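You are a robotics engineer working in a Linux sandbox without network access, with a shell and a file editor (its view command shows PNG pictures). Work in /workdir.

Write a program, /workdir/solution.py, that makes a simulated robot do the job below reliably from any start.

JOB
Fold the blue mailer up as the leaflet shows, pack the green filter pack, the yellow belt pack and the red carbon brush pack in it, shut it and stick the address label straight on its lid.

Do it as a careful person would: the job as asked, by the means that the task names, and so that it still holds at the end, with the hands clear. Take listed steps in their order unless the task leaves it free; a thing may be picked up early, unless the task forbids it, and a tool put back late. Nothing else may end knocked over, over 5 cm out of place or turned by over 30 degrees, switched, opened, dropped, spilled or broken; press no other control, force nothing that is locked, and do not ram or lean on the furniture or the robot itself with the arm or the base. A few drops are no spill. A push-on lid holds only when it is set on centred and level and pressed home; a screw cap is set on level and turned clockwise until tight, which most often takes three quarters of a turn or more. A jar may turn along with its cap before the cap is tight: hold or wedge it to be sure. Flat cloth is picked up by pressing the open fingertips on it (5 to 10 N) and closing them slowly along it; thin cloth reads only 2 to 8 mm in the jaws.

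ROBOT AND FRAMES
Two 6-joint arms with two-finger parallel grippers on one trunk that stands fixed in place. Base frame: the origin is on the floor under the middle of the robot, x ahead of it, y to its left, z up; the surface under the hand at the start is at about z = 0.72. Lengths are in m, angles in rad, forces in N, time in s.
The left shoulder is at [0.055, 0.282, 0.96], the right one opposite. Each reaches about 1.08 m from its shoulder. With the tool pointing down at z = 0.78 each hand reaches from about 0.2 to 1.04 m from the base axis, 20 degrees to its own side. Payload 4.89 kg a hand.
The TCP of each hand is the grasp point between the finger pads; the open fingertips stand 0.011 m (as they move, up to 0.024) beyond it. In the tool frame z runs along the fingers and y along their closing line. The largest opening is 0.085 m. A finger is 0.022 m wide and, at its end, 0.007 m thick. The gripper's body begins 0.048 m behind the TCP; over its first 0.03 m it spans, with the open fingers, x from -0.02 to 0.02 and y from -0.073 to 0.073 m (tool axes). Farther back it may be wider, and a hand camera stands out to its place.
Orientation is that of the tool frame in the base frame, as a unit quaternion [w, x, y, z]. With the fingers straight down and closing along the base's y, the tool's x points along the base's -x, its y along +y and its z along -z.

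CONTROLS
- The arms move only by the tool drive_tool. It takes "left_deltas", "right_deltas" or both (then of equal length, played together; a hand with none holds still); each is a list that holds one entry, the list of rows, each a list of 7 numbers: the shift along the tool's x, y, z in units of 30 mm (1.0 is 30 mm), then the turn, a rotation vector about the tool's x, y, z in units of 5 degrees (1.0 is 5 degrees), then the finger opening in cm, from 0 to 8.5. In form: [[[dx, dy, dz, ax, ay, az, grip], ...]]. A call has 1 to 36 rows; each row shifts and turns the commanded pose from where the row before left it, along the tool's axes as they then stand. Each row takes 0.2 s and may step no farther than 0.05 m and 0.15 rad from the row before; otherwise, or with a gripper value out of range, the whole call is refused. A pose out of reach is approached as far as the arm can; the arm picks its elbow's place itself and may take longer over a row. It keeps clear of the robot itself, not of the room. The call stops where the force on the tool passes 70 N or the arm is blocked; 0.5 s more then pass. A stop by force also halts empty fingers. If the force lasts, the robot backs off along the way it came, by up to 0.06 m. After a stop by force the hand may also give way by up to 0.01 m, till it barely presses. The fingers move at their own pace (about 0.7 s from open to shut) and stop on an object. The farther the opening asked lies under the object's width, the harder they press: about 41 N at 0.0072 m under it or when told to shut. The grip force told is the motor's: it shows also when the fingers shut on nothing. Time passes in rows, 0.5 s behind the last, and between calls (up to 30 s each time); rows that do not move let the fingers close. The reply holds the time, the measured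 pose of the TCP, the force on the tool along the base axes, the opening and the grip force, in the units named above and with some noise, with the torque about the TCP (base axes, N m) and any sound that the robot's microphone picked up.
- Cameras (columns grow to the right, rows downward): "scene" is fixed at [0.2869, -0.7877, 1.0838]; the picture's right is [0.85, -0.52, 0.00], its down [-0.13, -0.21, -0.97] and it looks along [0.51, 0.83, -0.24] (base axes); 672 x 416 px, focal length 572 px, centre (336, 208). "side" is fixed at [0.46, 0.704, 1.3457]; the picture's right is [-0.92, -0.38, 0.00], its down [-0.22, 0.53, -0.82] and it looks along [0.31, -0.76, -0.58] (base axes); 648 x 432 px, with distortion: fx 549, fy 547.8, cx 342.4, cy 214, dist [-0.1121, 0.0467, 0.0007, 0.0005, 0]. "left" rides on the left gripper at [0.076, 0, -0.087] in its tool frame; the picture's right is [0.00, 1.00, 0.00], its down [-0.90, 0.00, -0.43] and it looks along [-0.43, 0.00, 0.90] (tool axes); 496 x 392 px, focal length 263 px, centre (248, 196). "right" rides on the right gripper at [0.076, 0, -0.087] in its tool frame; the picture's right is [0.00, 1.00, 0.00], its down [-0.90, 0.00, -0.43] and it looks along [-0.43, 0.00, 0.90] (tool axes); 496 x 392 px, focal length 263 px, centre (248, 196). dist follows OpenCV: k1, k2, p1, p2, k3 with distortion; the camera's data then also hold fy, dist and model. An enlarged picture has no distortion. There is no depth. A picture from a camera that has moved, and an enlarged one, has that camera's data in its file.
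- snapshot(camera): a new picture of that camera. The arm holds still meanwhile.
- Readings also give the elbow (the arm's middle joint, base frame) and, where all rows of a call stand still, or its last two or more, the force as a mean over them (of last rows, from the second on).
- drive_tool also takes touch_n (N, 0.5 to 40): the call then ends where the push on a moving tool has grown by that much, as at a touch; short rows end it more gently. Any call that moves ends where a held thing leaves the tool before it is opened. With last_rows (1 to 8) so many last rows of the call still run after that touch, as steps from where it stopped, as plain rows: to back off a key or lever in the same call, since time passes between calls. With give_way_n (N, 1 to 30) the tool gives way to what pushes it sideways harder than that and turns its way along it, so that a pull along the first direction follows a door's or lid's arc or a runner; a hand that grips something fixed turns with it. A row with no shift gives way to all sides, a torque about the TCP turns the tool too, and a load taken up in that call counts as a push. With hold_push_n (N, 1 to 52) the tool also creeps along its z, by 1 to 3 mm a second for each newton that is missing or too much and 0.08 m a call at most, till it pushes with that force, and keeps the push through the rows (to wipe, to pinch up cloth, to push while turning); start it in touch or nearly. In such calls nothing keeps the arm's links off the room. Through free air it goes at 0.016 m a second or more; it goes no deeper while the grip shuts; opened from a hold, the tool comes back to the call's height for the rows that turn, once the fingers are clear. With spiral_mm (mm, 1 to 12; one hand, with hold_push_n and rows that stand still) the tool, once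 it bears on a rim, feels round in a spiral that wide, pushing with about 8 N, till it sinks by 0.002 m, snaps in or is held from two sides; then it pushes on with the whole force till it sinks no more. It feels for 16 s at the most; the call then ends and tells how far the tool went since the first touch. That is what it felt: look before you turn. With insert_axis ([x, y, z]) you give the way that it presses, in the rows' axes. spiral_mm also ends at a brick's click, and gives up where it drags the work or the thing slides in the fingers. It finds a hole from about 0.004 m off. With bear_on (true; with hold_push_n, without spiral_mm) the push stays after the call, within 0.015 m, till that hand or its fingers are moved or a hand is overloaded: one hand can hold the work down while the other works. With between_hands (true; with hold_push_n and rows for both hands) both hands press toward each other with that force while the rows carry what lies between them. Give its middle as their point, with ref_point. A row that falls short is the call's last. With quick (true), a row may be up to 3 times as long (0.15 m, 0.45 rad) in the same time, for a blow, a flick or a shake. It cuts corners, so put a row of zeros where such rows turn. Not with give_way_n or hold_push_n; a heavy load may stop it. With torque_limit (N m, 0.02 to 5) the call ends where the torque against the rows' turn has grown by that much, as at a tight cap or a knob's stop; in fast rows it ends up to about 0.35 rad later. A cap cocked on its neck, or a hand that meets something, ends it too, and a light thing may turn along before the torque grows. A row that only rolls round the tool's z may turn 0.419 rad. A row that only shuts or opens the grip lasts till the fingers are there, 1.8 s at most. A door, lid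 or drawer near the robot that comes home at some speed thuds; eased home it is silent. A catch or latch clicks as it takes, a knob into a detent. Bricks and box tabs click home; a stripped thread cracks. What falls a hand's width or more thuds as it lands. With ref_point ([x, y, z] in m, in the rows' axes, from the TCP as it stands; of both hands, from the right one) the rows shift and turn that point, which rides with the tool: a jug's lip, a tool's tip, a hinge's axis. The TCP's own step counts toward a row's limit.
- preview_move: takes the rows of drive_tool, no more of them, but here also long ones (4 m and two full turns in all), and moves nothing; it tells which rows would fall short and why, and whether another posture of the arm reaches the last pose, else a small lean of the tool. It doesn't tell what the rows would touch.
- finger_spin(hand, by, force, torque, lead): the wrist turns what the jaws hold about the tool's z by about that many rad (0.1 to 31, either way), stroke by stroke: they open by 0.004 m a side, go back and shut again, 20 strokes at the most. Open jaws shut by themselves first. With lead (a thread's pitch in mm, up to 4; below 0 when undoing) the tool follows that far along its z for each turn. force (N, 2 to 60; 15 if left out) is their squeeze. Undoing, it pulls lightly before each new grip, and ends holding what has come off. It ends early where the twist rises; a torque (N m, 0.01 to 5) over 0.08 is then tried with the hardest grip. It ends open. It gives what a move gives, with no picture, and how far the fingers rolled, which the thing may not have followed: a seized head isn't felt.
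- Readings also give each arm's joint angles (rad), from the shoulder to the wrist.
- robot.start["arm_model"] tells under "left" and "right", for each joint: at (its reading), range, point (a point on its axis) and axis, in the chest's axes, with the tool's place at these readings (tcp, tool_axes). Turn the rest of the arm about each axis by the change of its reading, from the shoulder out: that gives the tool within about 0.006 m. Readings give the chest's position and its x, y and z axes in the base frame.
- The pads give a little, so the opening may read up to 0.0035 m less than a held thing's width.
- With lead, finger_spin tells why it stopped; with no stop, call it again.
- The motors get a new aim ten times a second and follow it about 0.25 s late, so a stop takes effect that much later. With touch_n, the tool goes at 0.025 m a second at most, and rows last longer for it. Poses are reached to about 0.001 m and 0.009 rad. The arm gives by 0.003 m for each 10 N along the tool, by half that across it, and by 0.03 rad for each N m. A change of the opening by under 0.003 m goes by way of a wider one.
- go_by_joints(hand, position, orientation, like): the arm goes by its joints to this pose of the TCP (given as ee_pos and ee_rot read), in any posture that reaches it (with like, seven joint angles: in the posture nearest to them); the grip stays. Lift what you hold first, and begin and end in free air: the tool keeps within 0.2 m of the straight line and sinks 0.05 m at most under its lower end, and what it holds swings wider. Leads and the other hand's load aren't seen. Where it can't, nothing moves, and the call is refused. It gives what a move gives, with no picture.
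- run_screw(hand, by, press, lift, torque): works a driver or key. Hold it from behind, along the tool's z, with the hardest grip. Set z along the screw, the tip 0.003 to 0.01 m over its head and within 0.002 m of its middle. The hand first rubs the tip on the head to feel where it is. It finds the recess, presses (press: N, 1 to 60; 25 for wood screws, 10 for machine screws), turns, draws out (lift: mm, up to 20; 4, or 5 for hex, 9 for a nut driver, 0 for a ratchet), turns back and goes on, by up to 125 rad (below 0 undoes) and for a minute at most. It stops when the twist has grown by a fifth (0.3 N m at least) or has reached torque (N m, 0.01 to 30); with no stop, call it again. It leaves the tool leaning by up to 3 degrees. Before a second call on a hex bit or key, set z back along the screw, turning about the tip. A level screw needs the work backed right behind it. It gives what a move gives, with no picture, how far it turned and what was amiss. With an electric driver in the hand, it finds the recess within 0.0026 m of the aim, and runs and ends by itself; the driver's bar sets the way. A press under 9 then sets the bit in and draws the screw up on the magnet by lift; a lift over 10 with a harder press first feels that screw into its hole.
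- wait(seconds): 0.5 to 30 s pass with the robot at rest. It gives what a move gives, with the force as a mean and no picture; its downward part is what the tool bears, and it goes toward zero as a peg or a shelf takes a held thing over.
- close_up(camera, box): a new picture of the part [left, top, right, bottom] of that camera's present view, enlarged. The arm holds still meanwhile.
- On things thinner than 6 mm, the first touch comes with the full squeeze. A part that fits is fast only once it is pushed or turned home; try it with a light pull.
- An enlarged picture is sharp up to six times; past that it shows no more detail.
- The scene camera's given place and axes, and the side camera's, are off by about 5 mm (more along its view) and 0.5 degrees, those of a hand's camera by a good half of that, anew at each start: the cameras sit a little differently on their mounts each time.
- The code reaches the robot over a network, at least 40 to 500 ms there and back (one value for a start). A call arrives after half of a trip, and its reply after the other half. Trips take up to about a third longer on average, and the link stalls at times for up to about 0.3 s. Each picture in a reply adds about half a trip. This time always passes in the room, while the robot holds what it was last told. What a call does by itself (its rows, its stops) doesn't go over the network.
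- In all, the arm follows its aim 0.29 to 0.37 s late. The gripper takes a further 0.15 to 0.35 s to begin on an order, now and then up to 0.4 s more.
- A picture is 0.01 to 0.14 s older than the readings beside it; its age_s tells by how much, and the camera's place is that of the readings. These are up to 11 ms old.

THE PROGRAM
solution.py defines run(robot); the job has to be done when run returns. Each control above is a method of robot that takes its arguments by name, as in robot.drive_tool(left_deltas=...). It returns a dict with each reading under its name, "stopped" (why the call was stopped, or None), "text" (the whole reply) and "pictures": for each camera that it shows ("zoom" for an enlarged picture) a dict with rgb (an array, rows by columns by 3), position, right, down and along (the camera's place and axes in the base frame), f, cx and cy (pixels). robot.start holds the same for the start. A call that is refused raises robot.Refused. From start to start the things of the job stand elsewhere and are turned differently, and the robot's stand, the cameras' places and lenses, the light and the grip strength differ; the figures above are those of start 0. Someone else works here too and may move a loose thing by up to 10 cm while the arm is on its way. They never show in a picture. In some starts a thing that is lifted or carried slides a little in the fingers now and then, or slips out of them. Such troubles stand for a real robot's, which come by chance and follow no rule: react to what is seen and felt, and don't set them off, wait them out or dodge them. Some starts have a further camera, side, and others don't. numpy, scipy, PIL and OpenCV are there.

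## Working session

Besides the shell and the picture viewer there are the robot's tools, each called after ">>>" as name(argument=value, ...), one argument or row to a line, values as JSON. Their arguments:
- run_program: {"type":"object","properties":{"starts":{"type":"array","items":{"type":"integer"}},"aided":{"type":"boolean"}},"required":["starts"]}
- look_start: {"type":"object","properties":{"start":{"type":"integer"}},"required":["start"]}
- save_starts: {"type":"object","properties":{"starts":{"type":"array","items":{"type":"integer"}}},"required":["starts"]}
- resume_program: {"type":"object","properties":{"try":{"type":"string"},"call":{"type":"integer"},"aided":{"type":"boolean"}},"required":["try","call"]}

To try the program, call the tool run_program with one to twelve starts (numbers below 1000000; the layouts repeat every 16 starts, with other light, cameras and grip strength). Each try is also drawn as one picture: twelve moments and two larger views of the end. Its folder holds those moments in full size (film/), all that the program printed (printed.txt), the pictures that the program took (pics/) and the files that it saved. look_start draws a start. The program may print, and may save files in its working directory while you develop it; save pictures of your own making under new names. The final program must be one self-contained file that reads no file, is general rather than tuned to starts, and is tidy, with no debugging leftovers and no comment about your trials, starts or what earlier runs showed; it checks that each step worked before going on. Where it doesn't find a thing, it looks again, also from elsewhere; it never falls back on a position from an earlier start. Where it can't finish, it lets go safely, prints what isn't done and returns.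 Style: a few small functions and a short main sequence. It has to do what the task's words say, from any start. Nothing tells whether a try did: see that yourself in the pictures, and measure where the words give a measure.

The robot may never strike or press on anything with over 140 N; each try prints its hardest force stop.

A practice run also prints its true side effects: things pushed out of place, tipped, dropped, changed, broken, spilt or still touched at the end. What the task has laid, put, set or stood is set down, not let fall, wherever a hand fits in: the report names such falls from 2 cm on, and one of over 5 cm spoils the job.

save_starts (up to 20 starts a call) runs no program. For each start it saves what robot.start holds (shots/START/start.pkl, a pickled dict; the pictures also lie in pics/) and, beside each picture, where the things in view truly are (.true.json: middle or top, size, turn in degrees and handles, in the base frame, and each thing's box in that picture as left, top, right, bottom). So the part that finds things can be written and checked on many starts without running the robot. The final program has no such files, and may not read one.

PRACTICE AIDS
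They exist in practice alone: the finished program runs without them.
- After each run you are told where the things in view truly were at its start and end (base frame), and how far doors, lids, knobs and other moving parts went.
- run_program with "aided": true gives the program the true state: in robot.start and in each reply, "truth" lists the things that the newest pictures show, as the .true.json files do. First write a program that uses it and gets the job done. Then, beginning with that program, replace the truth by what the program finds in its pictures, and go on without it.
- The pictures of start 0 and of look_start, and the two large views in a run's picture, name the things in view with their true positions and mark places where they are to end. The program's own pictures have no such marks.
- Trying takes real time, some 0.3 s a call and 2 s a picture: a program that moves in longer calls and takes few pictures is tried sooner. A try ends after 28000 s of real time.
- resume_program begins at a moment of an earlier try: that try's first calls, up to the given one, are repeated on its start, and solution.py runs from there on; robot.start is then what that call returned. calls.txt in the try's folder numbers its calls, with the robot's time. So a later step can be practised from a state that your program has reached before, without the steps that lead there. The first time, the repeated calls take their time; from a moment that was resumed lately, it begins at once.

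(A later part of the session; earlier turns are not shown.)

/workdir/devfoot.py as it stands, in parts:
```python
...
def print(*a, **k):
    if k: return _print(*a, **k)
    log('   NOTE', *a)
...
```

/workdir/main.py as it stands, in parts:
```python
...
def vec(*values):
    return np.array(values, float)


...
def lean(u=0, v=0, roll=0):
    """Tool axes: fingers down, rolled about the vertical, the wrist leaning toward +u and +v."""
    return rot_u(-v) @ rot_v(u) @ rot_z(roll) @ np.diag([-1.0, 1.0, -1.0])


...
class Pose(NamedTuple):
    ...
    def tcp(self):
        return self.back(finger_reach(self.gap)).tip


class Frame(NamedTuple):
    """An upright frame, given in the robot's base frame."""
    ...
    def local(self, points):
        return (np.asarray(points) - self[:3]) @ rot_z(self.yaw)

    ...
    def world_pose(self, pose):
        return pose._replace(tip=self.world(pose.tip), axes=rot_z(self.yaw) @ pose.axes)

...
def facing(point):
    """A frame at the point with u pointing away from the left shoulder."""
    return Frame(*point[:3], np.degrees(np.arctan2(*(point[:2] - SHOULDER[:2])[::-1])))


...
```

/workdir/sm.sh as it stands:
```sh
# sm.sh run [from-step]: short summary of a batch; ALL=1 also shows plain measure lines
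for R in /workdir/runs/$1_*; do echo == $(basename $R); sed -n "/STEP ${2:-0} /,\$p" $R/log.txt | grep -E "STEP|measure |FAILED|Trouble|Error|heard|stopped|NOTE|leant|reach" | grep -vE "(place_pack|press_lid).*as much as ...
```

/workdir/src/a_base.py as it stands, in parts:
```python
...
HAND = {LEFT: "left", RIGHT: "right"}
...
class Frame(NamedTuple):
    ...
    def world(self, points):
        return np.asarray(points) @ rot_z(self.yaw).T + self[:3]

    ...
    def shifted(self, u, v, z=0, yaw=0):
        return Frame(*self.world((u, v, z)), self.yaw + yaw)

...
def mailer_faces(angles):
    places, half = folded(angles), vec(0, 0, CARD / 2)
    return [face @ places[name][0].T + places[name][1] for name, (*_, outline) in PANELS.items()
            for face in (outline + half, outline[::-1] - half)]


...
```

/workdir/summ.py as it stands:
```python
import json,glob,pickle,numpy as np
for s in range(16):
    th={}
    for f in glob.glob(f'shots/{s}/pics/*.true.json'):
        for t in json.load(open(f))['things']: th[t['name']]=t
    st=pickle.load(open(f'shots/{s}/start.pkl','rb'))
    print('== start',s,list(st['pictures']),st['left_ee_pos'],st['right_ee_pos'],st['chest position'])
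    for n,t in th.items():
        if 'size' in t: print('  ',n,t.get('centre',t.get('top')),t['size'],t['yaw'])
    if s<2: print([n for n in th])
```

>>> run_program(
  starts=[113,114,115,116],
  aided=false,
)

```text
start 113: the program ran to its end; ended at 832 s after 353 calls; force stops 0; side effects: none; picture: runs/083_start113/film.png
truly, at the start (base frame, m): blue mailer middle [0.741, -0.013, 0.721], turned -69.0 degrees; green filter pack middle [0.719, 0.281, 0.729], turned 59.0 degrees; blue mailer inside top [0.745, -0.012, 0.723], turned -69.0 degrees; yellow belt pack middle [0.877, 0.22, 0.728], turned 165.0 degrees; red carbon brush pack middle [0.879, 0.302, 0.729], turned 55.0 degrees; address label middle [0.92, -0.245, 0.795], turned -100.0 degrees; blue mailer right front ear middle [0.705, -0.154, 0.721], turned to -0.0 degrees (shut 90.0, open 0.0); blue mailer front wall middle [0.662, -0.043, 0.721], turned to -0.0 degrees (shut 90.0, open 0.0); blue mailer left inner wall middle [0.671, 0.173, 0.721], turned to 0.0 degrees (shut 90.0, open 0.0); blue mailer right outer wall middle [0.787, -0.135, 0.721], turned to -0.0 degrees (shut 90.0, open 0.0); blue mailer right wall top middle [0.8, -0.168, 0.721], turned to 0.0 degrees (shut 90.0, open 0.0); blue mailer left wall top middle [0.683, 0.141, 0.721], turned to 0.0 degrees (shut 90.0, open 0.0); blue mailer right inner wall middle [0.812, -0.2, 0.721], turned to 0.0 degrees (shut 90.0, open 0.0); blue mailer left front ear middle [0.621, 0.068, 0.721], turned to -0.0 degrees (shut 90.0, open 0.0); blue mailer left back ear middle [0.778, 0.127, 0.721], turned to 0.0 degrees (shut 90.0, open 0.0); blue mailer left outer wall middle [0.696, 0.108, 0.721], turned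 to -0.0 degrees (shut 90.0, open 0.0)
truly, at the end (base frame, m): blue mailer middle [0.706, -0.039, 0.721], turned -86.0 degrees; green filter pack middle [0.711, -0.09, 0.732], turned 3.0 degrees; blue mailer inside top [0.71, -0.039, 0.723], turned -86.0 degrees; yellow belt pack middle [0.706, 0.014, 0.731], turned -175.0 degrees; red carbon brush pack middle [0.708, -0.035, 0.732], turned 4.0 degrees; address label middle [0.708, -0.059, 0.784], turned -86.0 degrees; blue mailer left wall top middle [0.699, 0.055, 0.784], turned to 90.5 degrees (shut 90.0, open 0.0); blue mailer right wall top middle [0.712, -0.134, 0.785], turned to 85.3 degrees (shut 90.0, open 0.0); blue mailer left front ear middle [0.669, 0.053, 0.752], turned to 89.5 degrees (shut 90.0, open 0.0); blue mailer left lid wing middle [0.701, 0.047, 0.759], turned to 91.2 degrees (shut 90.0, open 0.0); blue mailer left outer wall middle [0.699, 0.059, 0.753], turned to 89.6 degrees (shut 90.0, open 0.0); blue mailer right front ear middle [0.682, -0.136, 0.752], turned to 89.5 degrees (shut 90.0, open 0.0); blue mailer right lid wing middle [0.713, -0.125, 0.759], turned to 93.0 degrees (shut 90.0, open 0.0); blue mailer right outer wall middle [0.713, -0.138, 0.753], turned to 89.6 degrees (shut 90.0, open 0.0); blue mailer left inner wall middle [0.7, 0.052, 0.753], turned to 88.9 degrees (shut 90.0, open 0.0); blue mailer right inner wall middle [0.712, -0.131, 0.754], turned to 94.1 degrees (shut 90.0, open 0.0)
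truly, parts that move: blue mailer right front ear turns from 90 (shut) to 0 (open) degrees: -0 at the start, -35.2 to 170.7 on the way, 89.5 at the end; blue mailer front wall turns from 90 (shut) to 0 (open) degrees: -0 at the start, -0 to 148.9 on the way, 89.1 at the end; blue mailer left inner wall turns from 90 (shut) to 0 (open) degrees: 0 at the start, 0 to 109.4 on the way, 88.9 at the end; blue mailer right outer wall turns from 90 (shut) to 0 (open) degrees: -0 at the start, -0.1 to 90.5 on the way, 89.6 at the end; blue mailer right wall top turns from 90 (shut) to 0 (open) degrees: 0 at the start, -0.4 to 86.8 on the way, 85.3 at the end; blue mailer left wall top turns from 90 (shut) to 0 (open) degrees: 0 at the start, 0 to 91.6 on the way, 90.5 at the end; blue mailer right inner wall turns from 90 (shut) to 0 (open) degrees: 0 at the start, 0 to 110.1 on the way, 94.1 at the end; blue mailer left front ear turns from 90 (shut) to 0 (open) degrees: -0 at the start, -35.2 to 167.7 on the way, 89.5 at the end

start 114: the program ran to its end; ended at 633 s after 276 calls; force stops 0; side effects: none; picture: runs/083_start114/film.png
truly, at the start (base frame, m): blue mailer middle [0.745, 0.058, 0.721], turned -127.0 degrees; green filter pack middle [0.79, 0.37, 0.729], turned 119.0 degrees; blue mailer inside top [0.748, 0.055, 0.723], turned -127.0 degrees; yellow belt pack middle [0.92, 0.256, 0.728], turned 121.0 degrees; red carbon brush pack middle [1.009, 0.125, 0.729], turned -59.0 degrees; address label middle [0.83, -0.299, 0.795], turned -95.0 degrees; blue mailer right inner wall middle [0.625, -0.101, 0.721], turned to 0.0 degrees (shut 90.0, open 0.0); blue mailer right wall top middle [0.646, -0.074, 0.721], turned to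 0.0 degrees (shut 90.0, open 0.0); blue mailer right outer wall middle [0.667, -0.046, 0.721], turned to -0.0 degrees (shut 90.0, open 0.0); blue mailer right back ear middle [0.74, -0.087, 0.721], turned to 0.0 degrees (shut 90.0, open 0.0); blue mailer right front ear middle [0.607, 0.013, 0.721], turned to -0.0 degrees (shut 90.0, open 0.0); blue mailer right lid wing middle [0.813, -0.132, 0.721], turned to 0.0 degrees (shut 90.0, open 0.0); label feeder middle [0.878, -0.303, 0.757], turned -95.0 degrees; blue mailer left front ear middle [0.75, 0.202, 0.721], turned to -0.0 degrees (shut 90.0, open 0.0); blue mailer back wall middle [0.813, 0.006, 0.721], turned to -0.0 degrees (shut 90.0, open 0.0); blue mailer front wall middle [0.677, 0.109, 0.721], turned to 0.0 degrees (shut 90.0, open 0.0)
truly, at the end (base frame, m): blue mailer middle [0.698, 0.065, 0.721], turned -97.0 degrees; green filter pack middle [0.698, 0.014, 0.732], turned 177.0 degrees; blue mailer inside top [0.702, 0.065, 0.723], turned -97.0 degrees; yellow belt pack middle [0.712, 0.121, 0.731], turned 173.0 degrees; red carbon brush pack middle [1.009, 0.125, 0.729], turned -59.0 degrees; address label middle [0.83, -0.299, 0.795], turned -95.0 degrees; blue mailer right lid wing middle [0.737, -0.051, 0.837], turned to 0.7 degrees (shut 90.0, open 0.0); blue mailer left lid wing middle [0.764, 0.168, 0.837], turned to 0.4 degrees (shut 90.0, open 0.0); blue mailer tuck flap middle [0.75, 0.059, 0.916], turned to 0.8 degrees (shut 90.0, open 0.0); blue mailer right wall top middle [0.686, -0.029, 0.785], turned to 88.7 degrees (shut 90.0, open 0.0); blue mailer left wall top middle [0.709, 0.16, 0.784], turned to 93.5 degrees (shut 90.0, open 0.0); blue mailer left front ear middle [0.68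, 0.163, 0.752], turned to 89.5 degrees (shut 90.0, open 0.0); blue mailer right front ear middle [0.656, -0.025, 0.752], turned to 89.8 degrees (shut 90.0, open 0.0); blue mailer right outer wall middle [0.686, -0.033, 0.753], turned to 89.6 degrees (shut 90.0, open 0.0); blue mailer left outer wall middle [0.71, 0.163, 0.753], turned to 89.6 degrees (shut 90.0, open 0.0); blue mailer right inner wall middle [0.686, -0.026, 0.754], turned to 90.7 degrees (shut 90.0, open 0.0)
truly, parts that move: blue mailer right inner wall turns from 90 (shut) to 0 (open) degrees: 0 at the start, 0 to 107.4 on the way, 90.7 at the end; blue mailer right wall top turns from 90 (shut) to 0 (open) degrees: 0 at the start, -0.3 to 89.9 on the way, 88.7 at the end; blue mailer right outer wall turns from 90 (shut) to 0 (open) degrees: -0 at the start, -0 to 90.6 on the way, 89.6 at the end; blue mailer right back ear turns from 90 (shut) to 0 (open) degrees: 0 at the start, -26.2 to 152.8 on the way, 89.5 at the end; blue mailer right front ear turns from 90 (shut) to 0 (open) degrees: -0 at the start, -36.5 to 171.3 on the way, 89.8 at the end; blue mailer right lid wing turns from 90 (shut) to 0 (open) degrees: 0 at the start, 0 to 1.2 on the way, 0.7 at the end; blue mailer left front ear turns from 90 (shut) to 0 (open) degrees: -0 at the start, -36.5 to 161.9 on the way, 89.5 at the end; blue mailer back wall turns from 90 (shut) to 0 (open) degrees: -0 at the start, -0 to 149.7 on the way, 90.3 at the end
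failed at 9 put the packs in

start 115: the program ran to its end; ended at 973 s after 371 calls; force stops 0; side effects: none; picture: runs/083_start115/film.png
truly, at the start (base frame, m): blue mailer middle [0.711, 0.025, 0.721], turned -114.0 degrees; green filter pack middle [0.737, 0.313, 0.729], turned 150.0 degrees; blue mailer inside top [0.715, 0.023, 0.723], turned -114.0 degrees; yellow belt pack middle [1.025, 0.352, 0.728], turned 100.0 degrees; red carbon brush pack middle [0.957, 0.2, 0.729], turned -137.0 degrees; address label middle [0.909, -0.281, 0.795], turned -94.0 degrees; blue mailer left inner wall middle [0.791, 0.207, 0.721], turned to 0.0 degrees (shut 90.0, open 0.0); blue mailer left front ear middle [0.682, 0.167, 0.721], turned to -0.0 degrees (shut 90.0, open 0.0); blue mailer left wall top middle [0.777, 0.176, 0.721], turned to 0.0 degrees (shut 90.0, open 0.0); blue mailer right wall top middle [0.645, -0.126, 0.721], turned to 0.0 degrees (shut 90.0, open 0.0); blue mailer left outer wall middle [0.763, 0.144, 0.721], turned to -0.0 degrees (shut 90.0, open 0.0); blue mailer right inner wall middle [0.631, -0.157, 0.721], turned to 0.0 degrees (shut 90.0, open 0.0); blue mailer right outer wall middle [0.659, -0.094, 0.721], turned to -0.0 degrees (shut 90.0, open 0.0); blue mailer right front ear middle [0.587, -0.05, 0.721], turned to -0.0 degrees (shut 90.0, open 0.0); blue mailer right back ear middle [0.74, -0.117, 0.721], turned to 0.0 degrees (shut 90.0, open 0.0); blue mailer front wall middle [0.634, 0.059, 0.721], turned to 0.0 degrees (shut 90.0, open 0.0)
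truly, at the end (base frame, m): blue mailer middle [0.663, -0.007, 0.721], turned -95.0 degrees; green filter pack middle [0.659, -0.058, 0.732], turned 174.0 degrees; blue mailer inside top [0.667, -0.007, 0.723], turned -95.0 degrees; yellow belt pack middle [0.669, -0.002, 0.731], turned 175.0 degrees; red carbon brush pack middle [0.674, 0.051, 0.732], turned 174.0 degrees; address label middle [0.661, -0.026, 0.784], turned -95.0 degrees; blue mailer right wall top middle [0.654, -0.102, 0.785], turned to 88.8 degrees (shut 90.0, open 0.0); blue mailer left wall top middle [0.673, 0.088, 0.785], turned to 86.9 degrees (shut 90.0, open 0.0); blue mailer right front ear middle [0.624, -0.099, 0.752], turned to 89.5 degrees (shut 90.0, open 0.0); blue mailer right lid wing middle [0.657, -0.092, 0.759], turned to 93.2 degrees (shut 90.0, open 0.0); blue mailer right outer wall middle [0.654, -0.105, 0.753], turned to 89.6 degrees (shut 90.0, open 0.0); blue mailer left front ear middle [0.642, 0.091, 0.752], turned to 89.5 degrees (shut 90.0, open 0.0); blue mailer left lid wing middle [0.673, 0.078, 0.759], turned to 93.0 degrees (shut 90.0, open 0.0); blue mailer right inner wall middle [0.655, -0.098, 0.754], turned to 90.5 degrees (shut 90.0, open 0.0); blue mailer left outer wall middle [0.673, 0.091, 0.753], turned to 89.6 degrees (shut 90.0, open 0.0); blue mailer left inner wall middle [0.672, 0.084, 0.754], turned to 92.4 degrees (shut 90.0, open 0.0)
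truly, parts that move: blue mailer left inner wall turns from 90 (shut) to 0 (open) degrees: 0 at the start, 0 to 110.3 on the way, 92.4 at the end; blue mailer left front ear turns from 90 (shut) to 0 (open) degrees: -0 at the start, -51.4 to 167.4 on the way, 89.5 at the end; blue mailer left wall top turns from 90 (shut) to 0 (open) degrees: 0 at the start, 0 to 95.5 on the way, 86.9 at the end; blue mailer right wall top turns from 90 (shut) to 0 (open) degrees: 0 at the start, -0.4 to 90.4 on the way, 88.8 at the end; blue mailer left outer wall turns from 90 (shut) to 0 (open) degrees: -0 at the start, -0 to 90.4 on the way, 89.6 at the end; blue mailer right inner wall turns from 90 (shut) to 0 (open) degrees: 0 at the start, 0 to 109.2 on the way, 90.5 at the end; blue mailer right outer wall turns from 90 (shut) to 0 (open) degrees: -0 at the start, -0 to 90.5 on the way, 89.6 at the end; blue mailer right front ear turns from 90 (shut) to 0 (open) degrees: -0 at the start, -51.4 to 166.3 on the way, 89.5 at the end

start 116: the program ran to its end; ended at 865 s after 353 calls; force stops 0; side effects: none; picture: runs/083_start116/film.png
truly, at the start (base frame, m): blue mailer middle [0.684, -0.075, 0.721], turned -84.0 degrees; green filter pack middle [0.689, 0.254, 0.729], turned 144.0 degrees; blue mailer inside top [0.688, -0.075, 0.723], turned -84.0 degrees; yellow belt pack middle [0.839, 0.262, 0.728], turned -49.0 degrees; red carbon brush pack middle [0.92, 0.137, 0.729], turned 74.0 degrees; address label middle [0.921, -0.377, 0.795], turned -94.0 degrees; blue mailer right front ear middle [0.612, -0.201, 0.721], turned to -0.0 degrees (shut 90.0, open 0.0); blue mailer right wall top middle [0.7, -0.239, 0.721], turned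 to 0.0 degrees (shut 90.0, open 0.0); blue mailer right outer wall middle [0.697, -0.204, 0.721], turned to -0.0 degrees (shut 90.0, open 0.0); blue mailer right inner wall middle [0.704, -0.273, 0.721], turned to 0.0 degrees (shut 90.0, open 0.0); blue mailer front wall middle [0.599, -0.084, 0.721], turned to 0.0 degrees (shut 90.0, open 0.0); blue mailer right back ear middle [0.779, -0.184, 0.721], turned to 0.0 degrees (shut 90.0, open 0.0); blue mailer back wall middle [0.768, -0.066, 0.721], turned to -0.0 degrees (shut 90.0, open 0.0); blue mailer left inner wall middle [0.664, 0.123, 0.721], turned to 0.0 degrees (shut 90.0, open 0.0); blue mailer right lid wing middle [0.862, -0.168, 0.721], turned to 0.0 degrees (shut 90.0, open 0.0); blue mailer left front ear middle [0.588, 0.034, 0.721], turned to -0.0 degrees (shut 90.0, open 0.0)
truly, at the end (base frame, m): blue mailer middle [0.653, -0.058, 0.721], turned -90.0 degrees; green filter pack middle [0.656, -0.108, 0.732], turned 179.0 degrees; blue mailer inside top [0.657, -0.058, 0.723], turned -90.0 degrees; yellow belt pack middle [0.654, -0.002, 0.731], turned 1.0 degrees; red carbon brush pack middle [0.656, -0.053, 0.732], turned -180.0 degrees; address label middle [0.655, -0.078, 0.784], turned -90.0 degrees; blue mailer left wall top middle [0.653, 0.037, 0.785], turned to 87.0 degrees (shut 90.0, open 0.0); blue mailer right wall top middle [0.653, -0.153, 0.784], turned to 91.4 degrees (shut 90.0, open 0.0); blue mailer left front ear middle [0.623, 0.037, 0.752], turned to 89.5 degrees (shut 90.0, open 0.0); blue mailer left lid wing middle [0.655, 0.028, 0.759], turned to 92.2 degrees (shut 90.0, open 0.0); blue mailer left outer wall middle [0.653, 0.041, 0.753], turned to 89.6 degrees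 (shut 90.0, open 0.0); blue mailer right lid wing middle [0.655, -0.144, 0.759], turned to 91.7 degrees (shut 90.0, open 0.0); blue mailer right front ear middle [0.623, -0.153, 0.752], turned to 89.5 degrees (shut 90.0, open 0.0); blue mailer right outer wall middle [0.653, -0.156, 0.753], turned to 89.6 degrees (shut 90.0, open 0.0); blue mailer left inner wall middle [0.653, 0.033, 0.754], turned to 92.4 degrees (shut 90.0, open 0.0); blue mailer right inner wall middle [0.653, -0.149, 0.753], turned to 87.9 degrees (shut 90.0, open 0.0)
truly, parts that move: blue mailer right front ear turns from 90 (shut) to 0 (open) degrees: -0 at the start, -36.4 to 168.6 on the way, 89.5 at the end; blue mailer right wall top turns from 90 (shut) to 0 (open) degrees: 0 at the start, -0.4 to 93.2 on the way, 91.4 at the end; blue mailer right outer wall turns from 90 (shut) to 0 (open) degrees: -0 at the start, -0 to 90.5 on the way, 89.6 at the end; blue mailer right inner wall turns from 90 (shut) to 0 (open) degrees: 0 at the start, 0 to 107.3 on the way, 87.9 at the end; blue mailer front wall turns from 90 (shut) to 0 (open) degrees: 0 at the start, 0 to 149.2 on the way, 89.1 at the end; blue mailer right back ear turns from 90 (shut) to 0 (open) degrees: 0 at the start, -32.3 to 155.6 on the way, 89.5 at the end; blue mailer back wall turns from 90 (shut) to 0 (open) degrees: -0 at the start, -0 to 149.3 on the way, 91.1 at the end; blue mailer left inner wall turns from 90 (shut) to 0 (open) degrees: 0 at the start, 0 to 109.8 on the way, 92.4 at the end
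```

```bash
cd /workdir && ./sm.sh 083; sed -n '/STEP 9 /,$p' runs/083_start114/log.txt | cut -c1-200 | tail -70
```

```text
== 083_start113
S1  0.95 moved [15.4 2.6] 5.4 
S1  0.95 moved [10.1 0.9] 3.7 
S9 #218 t=503 fill_tray>shove:1092 L[ 3.5 -16.2 16.5] F[-0.5 0.1 0.8] g0.0 stopped in row 5 (left hand): the force on the tool changed by as much as was asked; the commanded pose now li
S9 #222 t=511 draw_pack>rake:1025 L[ 4.9 23.2 22.5] F[-0.5 -0.1 1.5] g0.0 stopped in row 6 (left hand): the force on the tool changed by as much as was asked; the commanded pose now li
STEP 17 press the label down (call 342)
== 083_start114
S1  0.91 moved [20.9 0.4] -9.7 
S1  0.93 moved [14.8 0.2] -5.8 
S9 #235 t=551 pick_pack>rake:1024 L[304.5 95.9 46.7] F[-0.1 -0.4 0.3] g0.2 the left forearm leant on something, up to 28 N stopped in row 3 (left hand): the arm was blocked (forearm on somet
S9  NOTE Trouble: stopped in row 3 (left hand): the arm was blocked (forearm on something outside); the commanded pose is now the measured one
S9 #236 t=555 attempt>let_go:1373 L[290.2 98.4 155.4] F[-0.6 0. 1.1] g30.1 the left forearm leant on something, up to 12 N
S9  0.91 moved [ 0.1 -0.2] -0.0 F=90 B=91
S9 #250 t=582 pick_pack>rake:1024 L[305.5 96.1 47.1] F[ 1.2 -0.4 -0.1] g0.0 the left forearm leant on something, up to 30 N stopped in row 3 (left hand): the arm was blocked (forearm on some
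S9  NOTE Trouble: stopped in row 3 (left hand): the arm was blocked (forearm on something outside); the commanded pose is now the measured one
S9 #251 t=586 attempt>let_go:1373 L[288.5 98.7 154.4] F[ 1.4 -0.1 -0.7] g30.3 the left forearm leant on something, up to 11 N
S9  0.90 moved [ 0.5 -0.6] -0.1 F=91 B=90
S9 #265 t=613 pick_pack>rake:1024 L[304.3 95.9 44.5] F[-0.2 0.5 -0.6] g0.0 the left forearm leant on something, up to 24 N stopped in row 3 (left hand): the arm was blocked (forearm on somet
S9  NOTE Trouble: stopped in row 3 (left hand): the arm was blocked (forearm on something outside); the commanded pose is now the measured one
S9 #266 t=617 attempt>let_go:1373 L[289. 99.8 153.7] F[0.2 0.2 0.2] g29.9 the left forearm leant on something, up to 14 N
S9  0.90 moved [-0. -0.8] -0.1 F=91 B=90
S9 FAILED Traceback (most recent call last):
STEP 9 put the packs in (call 177)
== 083_start115
S1  0.93 moved [25.6 5.7] -10.1 
S1  0.92 moved [19.9 0.8] -8.1 
S9 #236 t=602 pick_pack>rake:1025 L[328.8 392.7 23.1] F[0.1 0.6 1.4] g0.1 stopped in row 6 (left hand): the force on the tool changed by as much as was asked; the commanded pose now li
S9 #266 t=668 draw_pack>rake:1025 L[ 2.2 -55.1 24.2] F[-1. -0.3 0.9] g0.0 stopped in row 6 (left hand): the force on the tool changed by as much as was asked; the commanded pose now li
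STEP 17 press the label down (call 360)
== 083_start116
S1  0.94 moved [11.3 -4.9] 2.4 
S9 #218 t=520 fill_tray>shove:1092 L[ 4.1 -14.2 16.3] F[ 0.2 -0.1 0.5] g0.5 stopped in row 5 (left hand): the force on the tool changed by as much as was asked; the commanded pose now li
S9 #222 t=529 draw_pack>rake:1025 L[ 2.6 24.5 22.4] F[ 0. -0.5 1.4] g0.5 stopped in row 6 (left hand): the force on the tool changed by as much as was asked; the commanded pose now li
STEP 17 press the label down (call 342)
#196 t=476 fill_tray>shove:1093 L[ -8.7  19.3 112. ] F[0.5 0.6 0.5] g0.1
#197 t=478 measure>look_round:551 L[-36.7 189.1 258.5] F[-0.4  0.2  0.1] g85.0 R[ -40.7 -185.4  254.2] F[0.2 0.  0.1] g85.0
#200 t=482 measure>look_round:551 L[ 17.9 168.3 250.9] F[ 0.5 -0.7 -0.3] g85.0 R[  19.9 -171.5  251.2] F[0.2 0.  0.3] g85.0
#203 t=486 measure>measure:623 L[-38.8 185.1 255.8] F[0.6 0.5 0.6] g85.0 R[ -40.3 -184.5  254.8] F[-0.2 -0.4  0.3] g85.0
   measure 0.88 moved [-0.3 -0.7] -0.0 z 719.9 F=90 B=91
#204 t=490 packs_inside>travel:1002 L[  3.6   2.1 165.8] F[-0.1  0.8  0.6] g85.0
   packs g[  6.  -49.6   3.8]
#206 t=494 locate_pack>travel:1002 L[151.3 217.8 153. ] F[-1.2  0.4  1. ] g85.0
#208 t=498 pick_pack>travel:1002 L[196.5 211.5  97.1] F[-0.9 -0.7 -0.2] g61.9
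#209 t=500 fill_tray>pick_pack:1046 L[200.6 215.   45.4] F[-0.2 -0.5  0.1] g61.9
#211 t=503 fill_tray>pick_pack:1050 L[201.2 217.   10.4] F[-0.5  0.6  0. ] g61.9
#212 t=505 fill_tray>pick_pack:1051 L[201.1 218.5  10.4] F[ 0.4  0.6 -0.4] g41.3
#213 t=506 fill_tray>pick_pack:1053 L[201.  218.2  99.7] F[0.3 0.3 0.4] g41.3
#214 t=510 place_pack>travel:1002 L[-4.3 26.9 97.4] F[-0.6 -0.4 -0.8] g41.3
#215 t=512 fill_tray>place_pack:1066 L[ 2.6 22.5 30.4] F[ 0.7  0.2 -0.9] g41.3
#216 t=514 fill_tray>place_pack:1067 L[ 4.5 23.5 13.3] F[0.  0.  0.6] g41.3 stopped in row 7 (left hand): the force on the tool changed by as much as was asked; the commanded pose now li
#217 t=516 fill_tray>place_pack:1070 L[ -3.6  24.8 103.5] F[ 0.6  0.3 -0.9] g47.6
#218 t=520 packs_inside>travel:1002 L[  2.7  -1.2 167.9] F[-0.2 -0.1 -0.2] g85.0
   packs g[  6.1 -49.6   3.8] y[ 8.4 24.4 -0.2]
#220 t=522 fill_tray>shove:1091 L[  1.3 -13.3  36.6] F[1.  0.5 1. ] g0.0
#221 t=524 fill_tray>shove:1092 L[  1.8 -13.3   7.5] F[0.  0.  0.7] g0.0
#222 t=527 fill_tray>shove:1093 L[ -9.9 -11.5 107.9] F[0.3 0.  0.4] g0.0
#223 t=530 measure>look_round:551 L[-43.2 187.2 252.2] F[-0.4  0.7  0.3] g85.0 R[ -40.4 -184.8  255.2] F[ 0.3  0.5 -0.6] g85.0
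#226 t=534 measure>look_round:551 L[ 23.7 168.  251.9] F[-0.5  0.3  0. ] g85.0 R[  19.8 -169.6  249.1] F[ 0.8 -0.  -0.6] g85.0
#229 t=538 measure>measure:623 L[-40.7 185.1 255.3] F[-0.2 -0.4  0.1] g85.0 R[ -39.1 -185.3  253.6] F[ 0.7 -0.9  0.1] g85.0
   measure 0.88 moved [0.2 0.2] -0.1 z 719.9 F=90 B=91
#230 t=542 packs_inside>travel:1002 L[  3.8  -0.5 168.8] F[ 1.7  0.1 -0.1] g85.0
   packs g[  6.4 -52.    3.9] y[ 5.5 58.1 -0.1]
#232 t=547 locate_pack>travel:1002 L[255.5 104.  151.8] F[ 0.1 -0.5  1. ] g85.0
#234 t=550 rake>travel:1002 L[302.8  96.4 101.3] F[ 0.5 -0.5  1. ] g0.2
#235 t=551 pick_pack>rake:1024 L[304.5  95.9  46.7] F[-0.1 -0.4  0.3] g0.2 the left forearm leant on something, up to 28 N stopped in row 3 (left hand): the arm was blocked (forearm on something outsi
   NOTE Trouble: stopped in row 3 (left hand): the arm was blocked (forearm on something outside); the commanded pose is now the measured one
#236 t=555 attempt>let_go:1373 L[290.2  98.4 155.4] F[-0.6  0.   1.1] g30.1 the left forearm leant on something, up to 12 N
#237 t=558 attempt>let_go:1373 R[ -40.1 -193.3  368.9] F[-0.1 -0.1 -0.6] g85.0
#238 t=561 measure>look_round:551 L[-40.2 186.  258.2] F[ 0.2 -1.2  0.3] g85.0 R[ -40.7 -187.5  256.8] F[-0.4 -1.1  1.3] g85.0
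#241 t=565 measure>look_round:551 L[ 20.9 168.1 247.2] F[ 0.2  0.  -0.3] g85.0 R[  21.9 -167.3  247.9] F[-0.7 -0.2  0.6] g85.0
#244 t=569 measure>measure:623 L[-39.4 186.6 255.7] F[ 0.9 -0.1  0.1] g85.0 R[ -40.2 -184.9  255.9] F[ 0.5 -0.4 -0.8] g85.0
   measure 0.91 moved [ 0.1 -0.2] -0.0 z 719.9 F=90 B=91
#245 t=573 packs_inside>travel:1002 L[  3.6   5.  168. ] F[ 0.  -0.9  1. ] g85.0
   packs g[  6.4 -52.    3.8] y[ 6.  58.  -0.1]
#247 t=578 locate_pack>travel:1002 L[253.1 101.1 150.6] F[ 0.4 -0.3 -0.2] g85.0
#249 t=581 rake>travel:1002 L[299.8  95.  103.9] F[0.2 0.2 0.6] g0.0
#250 t=582 pick_pack>rake:1024 L[305.5  96.1  47.1] F[ 1.2 -0.4 -0.1] g0.0 the left forearm leant on something, up to 30 N stopped in row 3 (left hand): the arm was blocked (forearm on something outsi
   NOTE Trouble: stopped in row 3 (left hand): the arm was blocked (forearm on something outside); the commanded pose is now the measured one
#251 t=586 attempt>let_go:1373 L[288.5  98.7 154.4] F[ 1.4 -0.1 -0.7] g30.3 the left forearm leant on something, up to 11 N
#252 t=589 attempt>let_go:1373 R[ -40.8 -190.5  370. ] F[-0.3 -0.6  0.5] g85.0
#253 t=592 measure>look_round:551 L[-36.7 182.5 255.1] F[-0.1  0.4  0.4] g85.0 R[ -38.2 -184.6  256.4] F[-0.1 -1.2 -0.1] g85.0
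#256 t=596 measure>look_round:551 L[ 17.3 172.1 250.8] F[0.7 0.1 0.4] g85.0 R[  19.5 -170.   248.1] F[-0.7 -0.6 -1.3] g85.0
#259 t=600 measure>measure:623 L[-41.  184.5 254.5] F[ 0.9 -0.1 -0.4] g85.0 R[ -40.4 -185.   254.9] F[-0.1  0.1 -0.6] g85.0
   measure 0.90 moved [ 0.5 -0.6] -0.1 z 719.9 F=91 B=90
#260 t=604 packs_inside>travel:1002 L[  0.2  -0.2 166.6] F[-0.2  0.7  0.5] g85.0
   packs g[  6.8 -52.    3.8] y[ 6.1 57.8 -0.4]
#262 t=610 locate_pack>travel:1002 L[255.4 105.1 149.7] F[0.9 0.1 1.1] g85.0
#264 t=612 rake>travel:1002 L[300.1  97.4 103.6] F[0.4 0.8 0.9] g0.0
#265 t=613 pick_pack>rake:1024 L[304.3  95.9  44.5] F[-0.2  0.5 -0.6] g0.0 the left forearm leant on something, up to 24 N stopped in row 3 (left hand): the arm was blocked (forearm on something outsi
   NOTE Trouble: stopped in row 3 (left hand): the arm was blocked (forearm on something outside); the commanded pose is now the measured one
#266 t=617 attempt>let_go:1373 L[289.   99.8 153.7] F[0.2 0.2 0.2] g29.9 the left forearm leant on something, up to 14 N
#267 t=620 attempt>let_go:1373 R[ -40.6 -190.3  368. ] F[-0.7 -0.8  0.4] g85.0
#268 t=623 measure>look_round:551 L[-39.  184.8 257.3] F[-0.4  0.2  0.2] g85.0 R[ -39.4 -187.2  255.7] F[-0.6 -0.1 -0.3] g85.0
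#271 t=627 measure>look_round:551 L[ 18.7 170.2 246.9] F[-0.1 -0.7  0. ] g85.0 R[  18.3 -167.2  248.5] F[0.7 0.4 0.5] g85.0
#274 t=631 measure>measure:623 L[-41.1 184.7 255.5] F[-0.5  0.7 -0.2] g85.0 R[ -38.1 -186.6  255.6] F[ 0.  -0.1  0. ] g85.0
   measure 0.90 moved [-0.  -0.8] -0.1 z 720.0 F=91 B=90
FAILED Traceback (most recent call last):
  File "solution.py", line 1472, in run
    if not any(attempt(cell, step, expected) for _ in range(TRIES)): raise Trouble('gave up')
                                                                     ^^^^^^^^^^^^^^^^^^^^^^^^
<run_path>.Trouble: gave up

   == failed #274 real 923 box [696.3  65.2 720.   -7. ] F=91 LFE=90 RFE=89 B=90 LBE=92 RBE=84 RO=89 RT=90 RI=90 LO=89 LT=90 LI=90
   == failed #276 real 925 box [696.3  65.2 720.   -7. ] F=91 LFE=90 RFE=89 B=90 LBE=92 RBE=84 RO=89 RT=90 RI=90 LO=89 LT=90 LI=90
```

View /workdir/runs/083_start114/film.png

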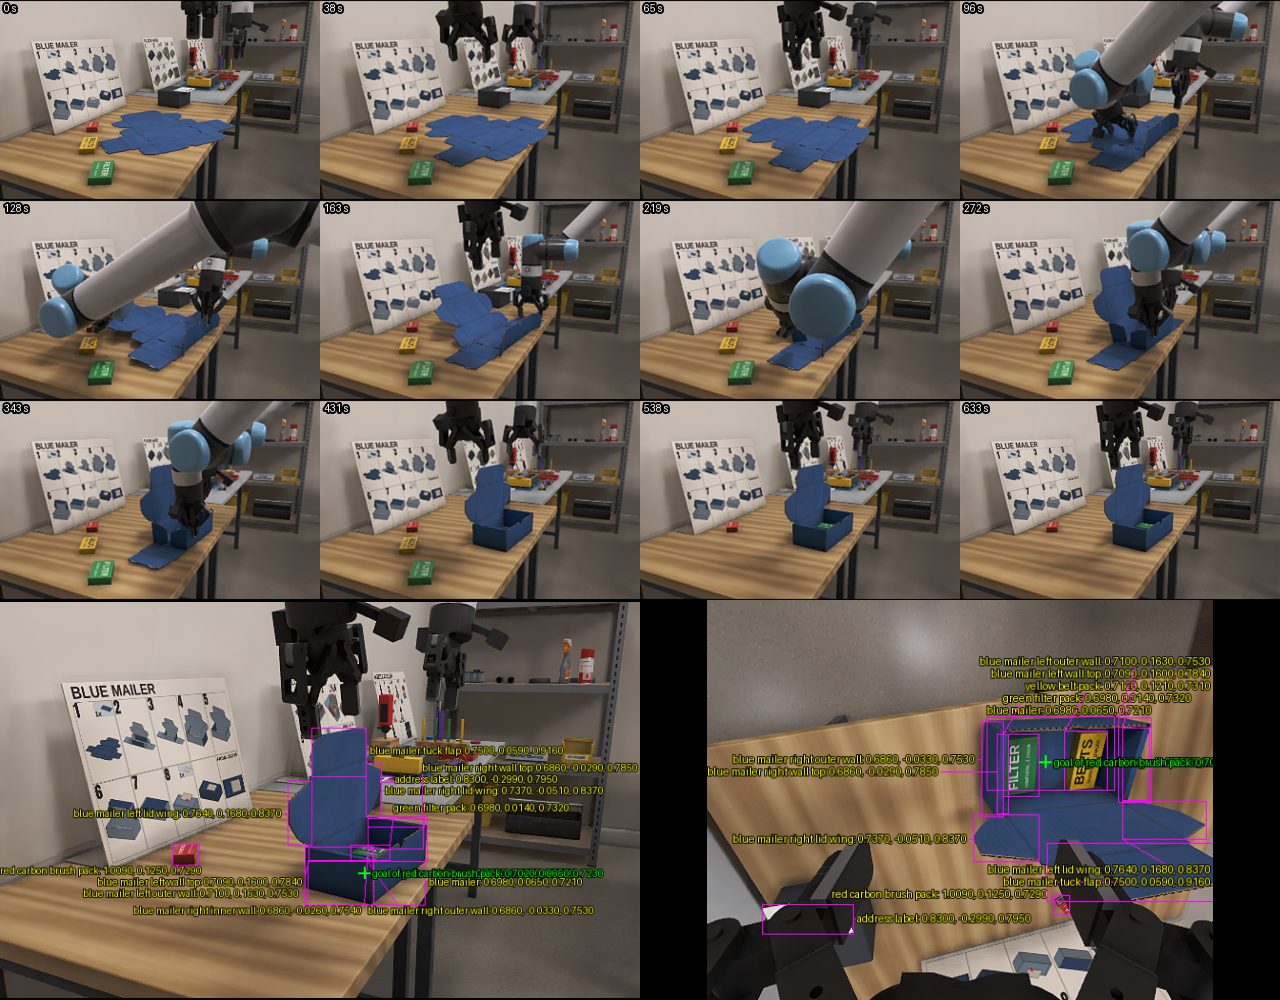

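```bash
cd /workdir && cat kin.py | head -60; python3 summ.py 2>/dev/null | grep -E "== start|pack|feeder|  blue mailer \[" | cut -c1-110 | awk '/== start/{printf "\n%s %s:", $2,$3; next} {printf " |%s", $0}' | sed -E 's/ +/ /g; s/\[0\.0[0-9]+, 0\.0[0-9]+, 0\.0[0-9]+\]//g; s/ (filter|belt|carbon brush) pack//g; s/, 0\.7[0-9]+\]/]/g; s/\[0\.[0-9]+, 0\.[0-9]+, 0\.0[0-9]+\]//g'
```

```text
import numpy as np, pickle
from scipy.spatial.transform import Rotation as Rot
from scipy.optimize import least_squares
AM=pickle.load(open('/workdir/shots/0/start.pkl','rb'))['arm_model']
J=[0,1,3,4,5,6]
def fk(h,q,full=False):
    m=AM[h]; R=np.eye(3); t=np.zeros(3); pts=[]
    for k,j in enumerate(J):
        a=np.array(m['axis'][j]); a/=np.linalg.norm(a); p=np.array(m['point'][j])
        pts.append(R@p+t+[0,0,.96])
        Rj=Rot.from_rotvec(a*(q[k]-m['at'][j])).as_matrix()
        t=R@(p-Rj@p)+t; R=R@Rj
    P=R@np.array(m['tcp'])+t+[0,0,.96]; Rt=R@np.array(m['tool_axes']).T
    return (P,Rt,pts) if full else (P,Rt)
def ik(h,P,R,q0=None):
    m=AM[h]; q0=np.array([m['at'][j] for j in J]) if q0 is None else q0
    lo=[m['range'][j][0] for j in J]; hi=[m['range'][j][1] for j in J]
    def f(q):
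        p,r=fk(h,q); return np.r_[p-P,0.3*Rot.from_matrix(r@R.T).as_rotvec()]
    s=least_squares(f,np.clip(q0,np.array(lo)+1e-4,np.array(hi)-1e-4),bounds=(lo,hi)); return s.x,np.linalg.norm(s.fun)

start 0: | blue mailer [0.676, -0.041]  -92.0 | green [0.752, 0.267]  -176.0 | yellow [0.934, 0.267]  32.0 | red [0.905, 0.148]  -23.0 | label feeder [0.844, -0.335]  -128.0 |['blue mailer', 'green', 'blue mailer inside', 'yellow', 'red', 'addre
start 1: | blue mailer [0.741, -0.013]  -69.0 | green [0.719, 0.281]  59.0 | yellow [0.877, 0.22]  165.0 | red [0.879, 0.302]  55.0 |['blue mailer', 'green', 'blue mailer inside', 'yellow', 'red', 'addre
start 2: | blue mailer [0.745, 0.058]  -127.0 | green [0.79, 0.37]  119.0 | yellow [0.92, 0.256]  121.0 | red [1.009, 0.125]  -59.0
start 3: | blue mailer [0.711, 0.025]  -114.0 | green [0.737, 0.313]  150.0 | yellow [1.025, 0.352]  100.0 | red [0.957, 0.2]  -137.0
start 4: | blue mailer [0.684, -0.075]  -84.0 | green [0.689, 0.254]  144.0 | yellow [0.839, 0.262]  -49.0 | red [0.92, 0.137]  74.0
start 5: | blue mailer [0.717, -0.102]  -90.0 | green [0.909, 0.164]  133.0 | yellow [0.662, 0.253]  48.0 | red [0.968, 0.061]  -178.0 | label feeder [0.891, -0.328]  -53.0
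start 6: | blue mailer [0.751, 0.047]  -128.0 | green [0.637, 0.298]  144.0 | yellow [0.864, 0.362]  -3.0 | red [0.935, 0.282]  52.0 | label feeder [0.899, -0.269]  -69.0
start 7: | blue mailer [0.695, 0.059]  -80.0 | green [0.721, 0.403]  17.0 | yellow [0.847, 0.412]  10.0 | red [0.782, 0.307]  155.0 | label feeder [0.737, -0.235]  -77.0
start 8: | blue mailer [0.763, 0.055]  -96.0 | green [0.76, 0.425]  -19.0 | yellow [1.048, 0.378]  -108.0 | red [0.964, 0.283]  45.0
start 9: | blue mailer [0.727, -0.053]  -99.0 | green [0.745, 0.25]  58.0 | yellow [0.892, 0.246]  -66.0 | red [1.005, 0.091]  -131.0
start 10: | blue mailer [0.719, 0.02]  -109.0 | green [0.855, 0.32]  134.0 | yellow [0.98, 0.279]  146.0 | red [0.911, 0.192]  151.0
start 11: | blue mailer [0.648, -0.106]  -77.0 | green [0.462, 0.15]  71.0 | yellow [0.644, 0.342]  -124.0 | red [0.686, 0.23]  -66.0
start 12: | blue mailer [0.576, -0.161]  -57.0 | green [0.604, 0.23]  -31.0 | yellow [0.575, 0.094]  116.0 | red [0.346, 0.036]  64.0
start 13: | blue mailer [0.757, -0.003]  -101.0 | green [0.711, 0.273]  153.0 | yellow [0.933, 0.309]  33.0 | red [0.749, 0.366]  -96.0
start 14: | blue mailer [0.732, 0.098]  -74.0 | green [0.871, 0.426]  87.0 | yellow [0.669, 0.439]  -99.0 | red [0.819, 0.322]  169.0 | label feeder [0.815, -0.225]  -113.0
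start 15: | blue mailer [0.713, -0.056]  -79.0 | green [0.773, 0.216]  50.0 | yellow [0.983, 0.263]  -132.0 | red [1.004, 0.14]  -107.0 | label feeder [0.907, -0.393]  -90.0
```

```bash
cd /workdir && cat > t_arm.py <<'E'
import numpy as np, kin
from main import *
np.set_printoptions(precision=0,suppress=True,linewidth=200)
def joints(pose):  # base frame pose
    q,e=kin.ik('left',pose.tcp()/1000,pose.axes); P,R,pts=kin.fk('left',q,True); return np.array(pts)*1000,e*1000,q
if __name__=='__main__':
    m=kin.AM['left']
    for j in kin.J: print(j,np.round(m['point'][j],3),np.round(m['axis'][j],2))
    print(m['tcp'])
    box=Frame(696.3,65.2,720,-7); pack=Frame(1009,125,720,0)
    for z in (47,33,17):
        p=facing(pack).world_pose(Pose(vec(0,0,z),lean(-35)))
        J,e,q=joints(p); print(z,e,box.local(J)[2:].tolist().__repr__()[:0],box.local(J)[2:])
E
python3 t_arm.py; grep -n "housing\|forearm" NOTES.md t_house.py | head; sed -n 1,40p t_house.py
```

```text
0 [0. 0. 0.] [ 0.  0. -1.]
1 [0. 0. 0.] [0. 1. 0.]
3 [0. 0. 0.] [0. 1. 0.]
4 [1. 0. 0.] [-0. -1.  0.]
5 [1. 0. 0.] [ 1. -0.  0.]
6 [1. 0. 0.] [0. 0. 1.]
[0.6466, 0.2632, 0.032]
47 2.409738837466486e-10  [[-276.  260.  386.]
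 [  73.  253.  208.]
 [  71.  126.  208.]
 [ 210.  114.  183.]]
33 5.041443208789889e-10  [[-273.  260.  378.]
 [  73.  253.  194.]
 [  71.  126.  194.]
 [ 210.  114.  169.]]
17 1.3121910191941807e-09  [[-270.  260.  368.]
 [  73.  253.  178.]
 [  71.  126.  178.]
 [ 210.  114.  153.]]
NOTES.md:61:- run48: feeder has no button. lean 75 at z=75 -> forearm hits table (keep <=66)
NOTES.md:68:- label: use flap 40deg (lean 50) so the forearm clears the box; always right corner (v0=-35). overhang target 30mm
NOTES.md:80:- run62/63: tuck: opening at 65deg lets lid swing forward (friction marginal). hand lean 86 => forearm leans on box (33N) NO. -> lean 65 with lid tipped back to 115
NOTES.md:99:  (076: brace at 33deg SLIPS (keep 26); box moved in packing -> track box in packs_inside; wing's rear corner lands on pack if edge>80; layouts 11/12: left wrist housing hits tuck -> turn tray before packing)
import sys,pickle,numpy as np
exec(open('/workdir/dry.py').read().split("if __name__")[0])
for n in range(16):
    f=Fake(n); c=Cell(f); c.box,c.label,c.packs=truth(n); c.table=Frame(*pickle.load(open('tables.pkl','rb'))[n]); b=workplace(c)
    q=f.q['right']; o=''
    for r,s in [(92,0),(100,30),(112,52),(128,72),(152,72),(100,72),(75,60)]:
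        p=b.world_pose(on_tuck(r,s)); q,e=kin.ik('right',p.tcp()/1000,p.axes,q); pts=b.local(np.array(kin.fk('right',q,True)[2])*1000)
        m=kin.AM['right']['range']; mar=min(min(q[a]-m[j][0],m[j][1]-q[a]) for a,j in enumerate(kin.J))
        if r==152: o+=f'{n} yaw {b.yaw:.0f} e{e*1000:.0f} margin {np.degrees(mar):.0f} q5 {np.degrees(q[4]):.0f} elbow {pts[2]} w1 {pts[3]} w2 {pts[4]} w3 {pts[5]} label {b.local(c.label[:3])}'
    print(o)
```

```bash
cd /workdir && for R in runs/0[678]*; do [ -f $R/log.txt ] && grep -E "pick_pack>(rake|travel)|fill_tray>pick_pack|pack_all>pick_pack" $R/log.txt | sed -E 's/\[ +/[/' | awk -v r=$(basename $R) '{s=$0; sub(/.*L\[/,"",s); sub(/\].*/,"",s); split(s,a," "); if (a[3]<50 && a[1]>54 && a[2]<230) {k=int(a[1]/20)" "int(a[2]/20); if(k!=last) print r, $3, int(a[1]), int(a[2]), int(a[3]), ($0~/leant/?"LEANT":""); last=k}}'; done | sed -E 's/:[0-9]+//' | awk '{print $1,$2,$3,$4,$6}' | sort -k4 -n | head -40
```

```text
077_start57 pick_pack>rake 316 -47 
077_start57 pick_pack>rake 328 14 
077_start57 pack_all>pick_pack 235 23 
077_start57 pack_all>pick_pack 286 46 
083_start114 pick_pack>rake 304 95 LEANT
077_start60 pack_all>pick_pack 66 139 
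077_start60 pack_all>pick_pack 66 139 
077_start60 pack_all>pick_pack 65 141 
077_start60 pack_all>pick_pack 65 142 
077_start47 pick_pack>rake 339 182 
077_start57 pack_all>pick_pack 255 187 
076_start41 pick_pack>rake 285 193 
082_start64 fill_tray>pick_pack 229 196 
080_start48 pack_all>pick_pack 227 197 
083_start116 fill_tray>pick_pack 263 199 
069_start23 pack_all>pick_pack 172 203 
067_start3 pack_all>pick_pack 295 213 
067_start4 pack_all>pick_pack 260 214 
083_start114 fill_tray>pick_pack 200 215 
076_start41 pack_all>pick_pack 176 216 
073_start26 pack_all>pick_pack 200 217 
077_start47 pack_all>pick_pack 246 219 
077_start47 pack_all>pick_pack 246 223 
074_start44 pack_all>pick_pack 200 229 
```

```bash
cd /workdir && cat > t_arm2.py <<'E'
from t_arm import *
ang={'front':90,'back':90,**{f'{n} {p}':90 for n in HAND.values() for p in ('outer','top','inner','front ear','back ear')}}
pts=[]
for f in mailer_faces(ang):
    for a,b in zip(f,np.roll(f,1,0)): pts+=[a+(b-a)*t for t in np.linspace(0,1,8)]
pts=np.array(pts)
def seg(a,b):
    t=np.clip((pts-a)@(b-a)/((b-a)@(b-a)),0,1); return np.linalg.norm(pts-a-t[:,None]*(b-a),axis=1).min()
def clear(box,p):
    J,e,q=joints(p); J=box.local(J); tip=box.local(p.tip)
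    return min(seg(J[2],J[3]),seg(J[3],J[4]),seg(J[4],J[5]),seg(J[5],J[5]+(tip-J[5])*.5)),e
def away(point,origin): return Frame(*point[:3],np.degrees(np.arctan2(*(np.array(point[:2])-origin[:2])[::-1])))
for box in (Frame(696,65,720,-7),Frame(690,-60,720,0)):
  print(box)
  for u in (180,250,315,380):
    o=''
    for v in (0,50,100,150,200):
        pack=box.shifted(u,v); f=facing(pack); b=f.local(box.world((54,142,0)))[1]
        pick=clear(box,f.world_pose(Pose(vec(0,0,9),lean(-10))))
        old=clear(box,f.world_pose(Pose(vec(0,0,22),lean(-35))))
        new=clear(box,away(pack,box.world((120,330,0))).world_pose(Pose(vec(0,0,22),lean(-35))))
        o+=f' | v{v} b{b:4.0f} p{pick[0]:3.0f}/{pick[1]:.0f} o{old[0]:3.0f}/{old[1]:.0f} n{new[0]:3.0f}/{new[1]:.0f}'
    print(u,o)
E
python3 t_arm2.py
```

```text
Frame(x=696, y=65, z=720, yaw=-7)
180  | v0 b  97 p 13/0 o  5/0 n 58/0 | v50 b  57 p 12/0 o  6/0 n 76/0 | v100 b  16 p 37/0 o 13/0 n 98/0 | v150 b -26 p 76/0 o 30/0 n123/0 | v200 b -69 p 98/0 o 68/0 n147/0
250  | v0 b  80 p 59/0 o 12/0 n 73/0 | v50 b  43 p 59/0 o  4/0 n 89/0 | v100 b   5 p 69/0 o 26/0 n105/0 | v150 b -34 p 97/0 o 41/0 n129/0 | v200 b -74 p132/0 o 71/0 n152/0
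315  | v0 b  67 p 66/45 o 35/0 n 98/3 | v50 b  32 p 77/35 o 30/0 n105/0 | v100 b  -4 p 95/27 o 43/0 n113/0 | v150 b -41 p122/21 o 54/0 n128/0 | v200 b -78 p153/17 o 79/0 n145/0
380  | v0 b  55 p 68/97 o 64/28 n 92/49 | v50 b  22 p 78/88 o 76/17 n103/36 | v100 b -12 p 98/80 o 89/9 n117/25 | v150 b -46 p124/74 o100/2 n136/15 | v200 b -81 p145/70 o117/0 n156/6
Frame(x=690, y=-60, z=720, yaw=0)
180  | v0 b  58 p 19/0 o  6/0 n 63/0 | v50 b  22 p 26/0 o 11/0 n 77/0 | v100 b -15 p 61/0 o 24/0 n102/0 | v150 b -55 p 87/0 o 55/0 n123/0 | v200 b -96 p111/0 o 96/0 n147/0
250  | v0 b  31 p 40/25 o 10/0 n 80/0 | v50 b  -3 p 65/7 o 30/0 n 94/0 | v100 b -39 p 93/0 o 44/0 n115/0 | v150 b -76 p126/0 o 74/0 n140/0 | v200 b-115 p147/0 o110/0 n164/0
315  | v0 b   8 p 51/72 o 47/0 n 92/17 | v50 b -24 p 80/54 o 55/0 n112/0 | v100 b -58 p113/38 o 65/0 n125/0 | v150 b -94 p148/24 o 90/0 n144/0 | v200 b-130 p174/12 o123/0 n162/0
380  | v0 b -12 p 66/122 o 59/54 n 88/64 | v50 b -43 p 96/104 o 77/35 n110/44 | v100 b -75 p126/88 o 98/18 n134/24 | v150 b-109 p149/75 o125/3 n158/7 | v200 b-143 p177/63 o150/0 n175/0
```

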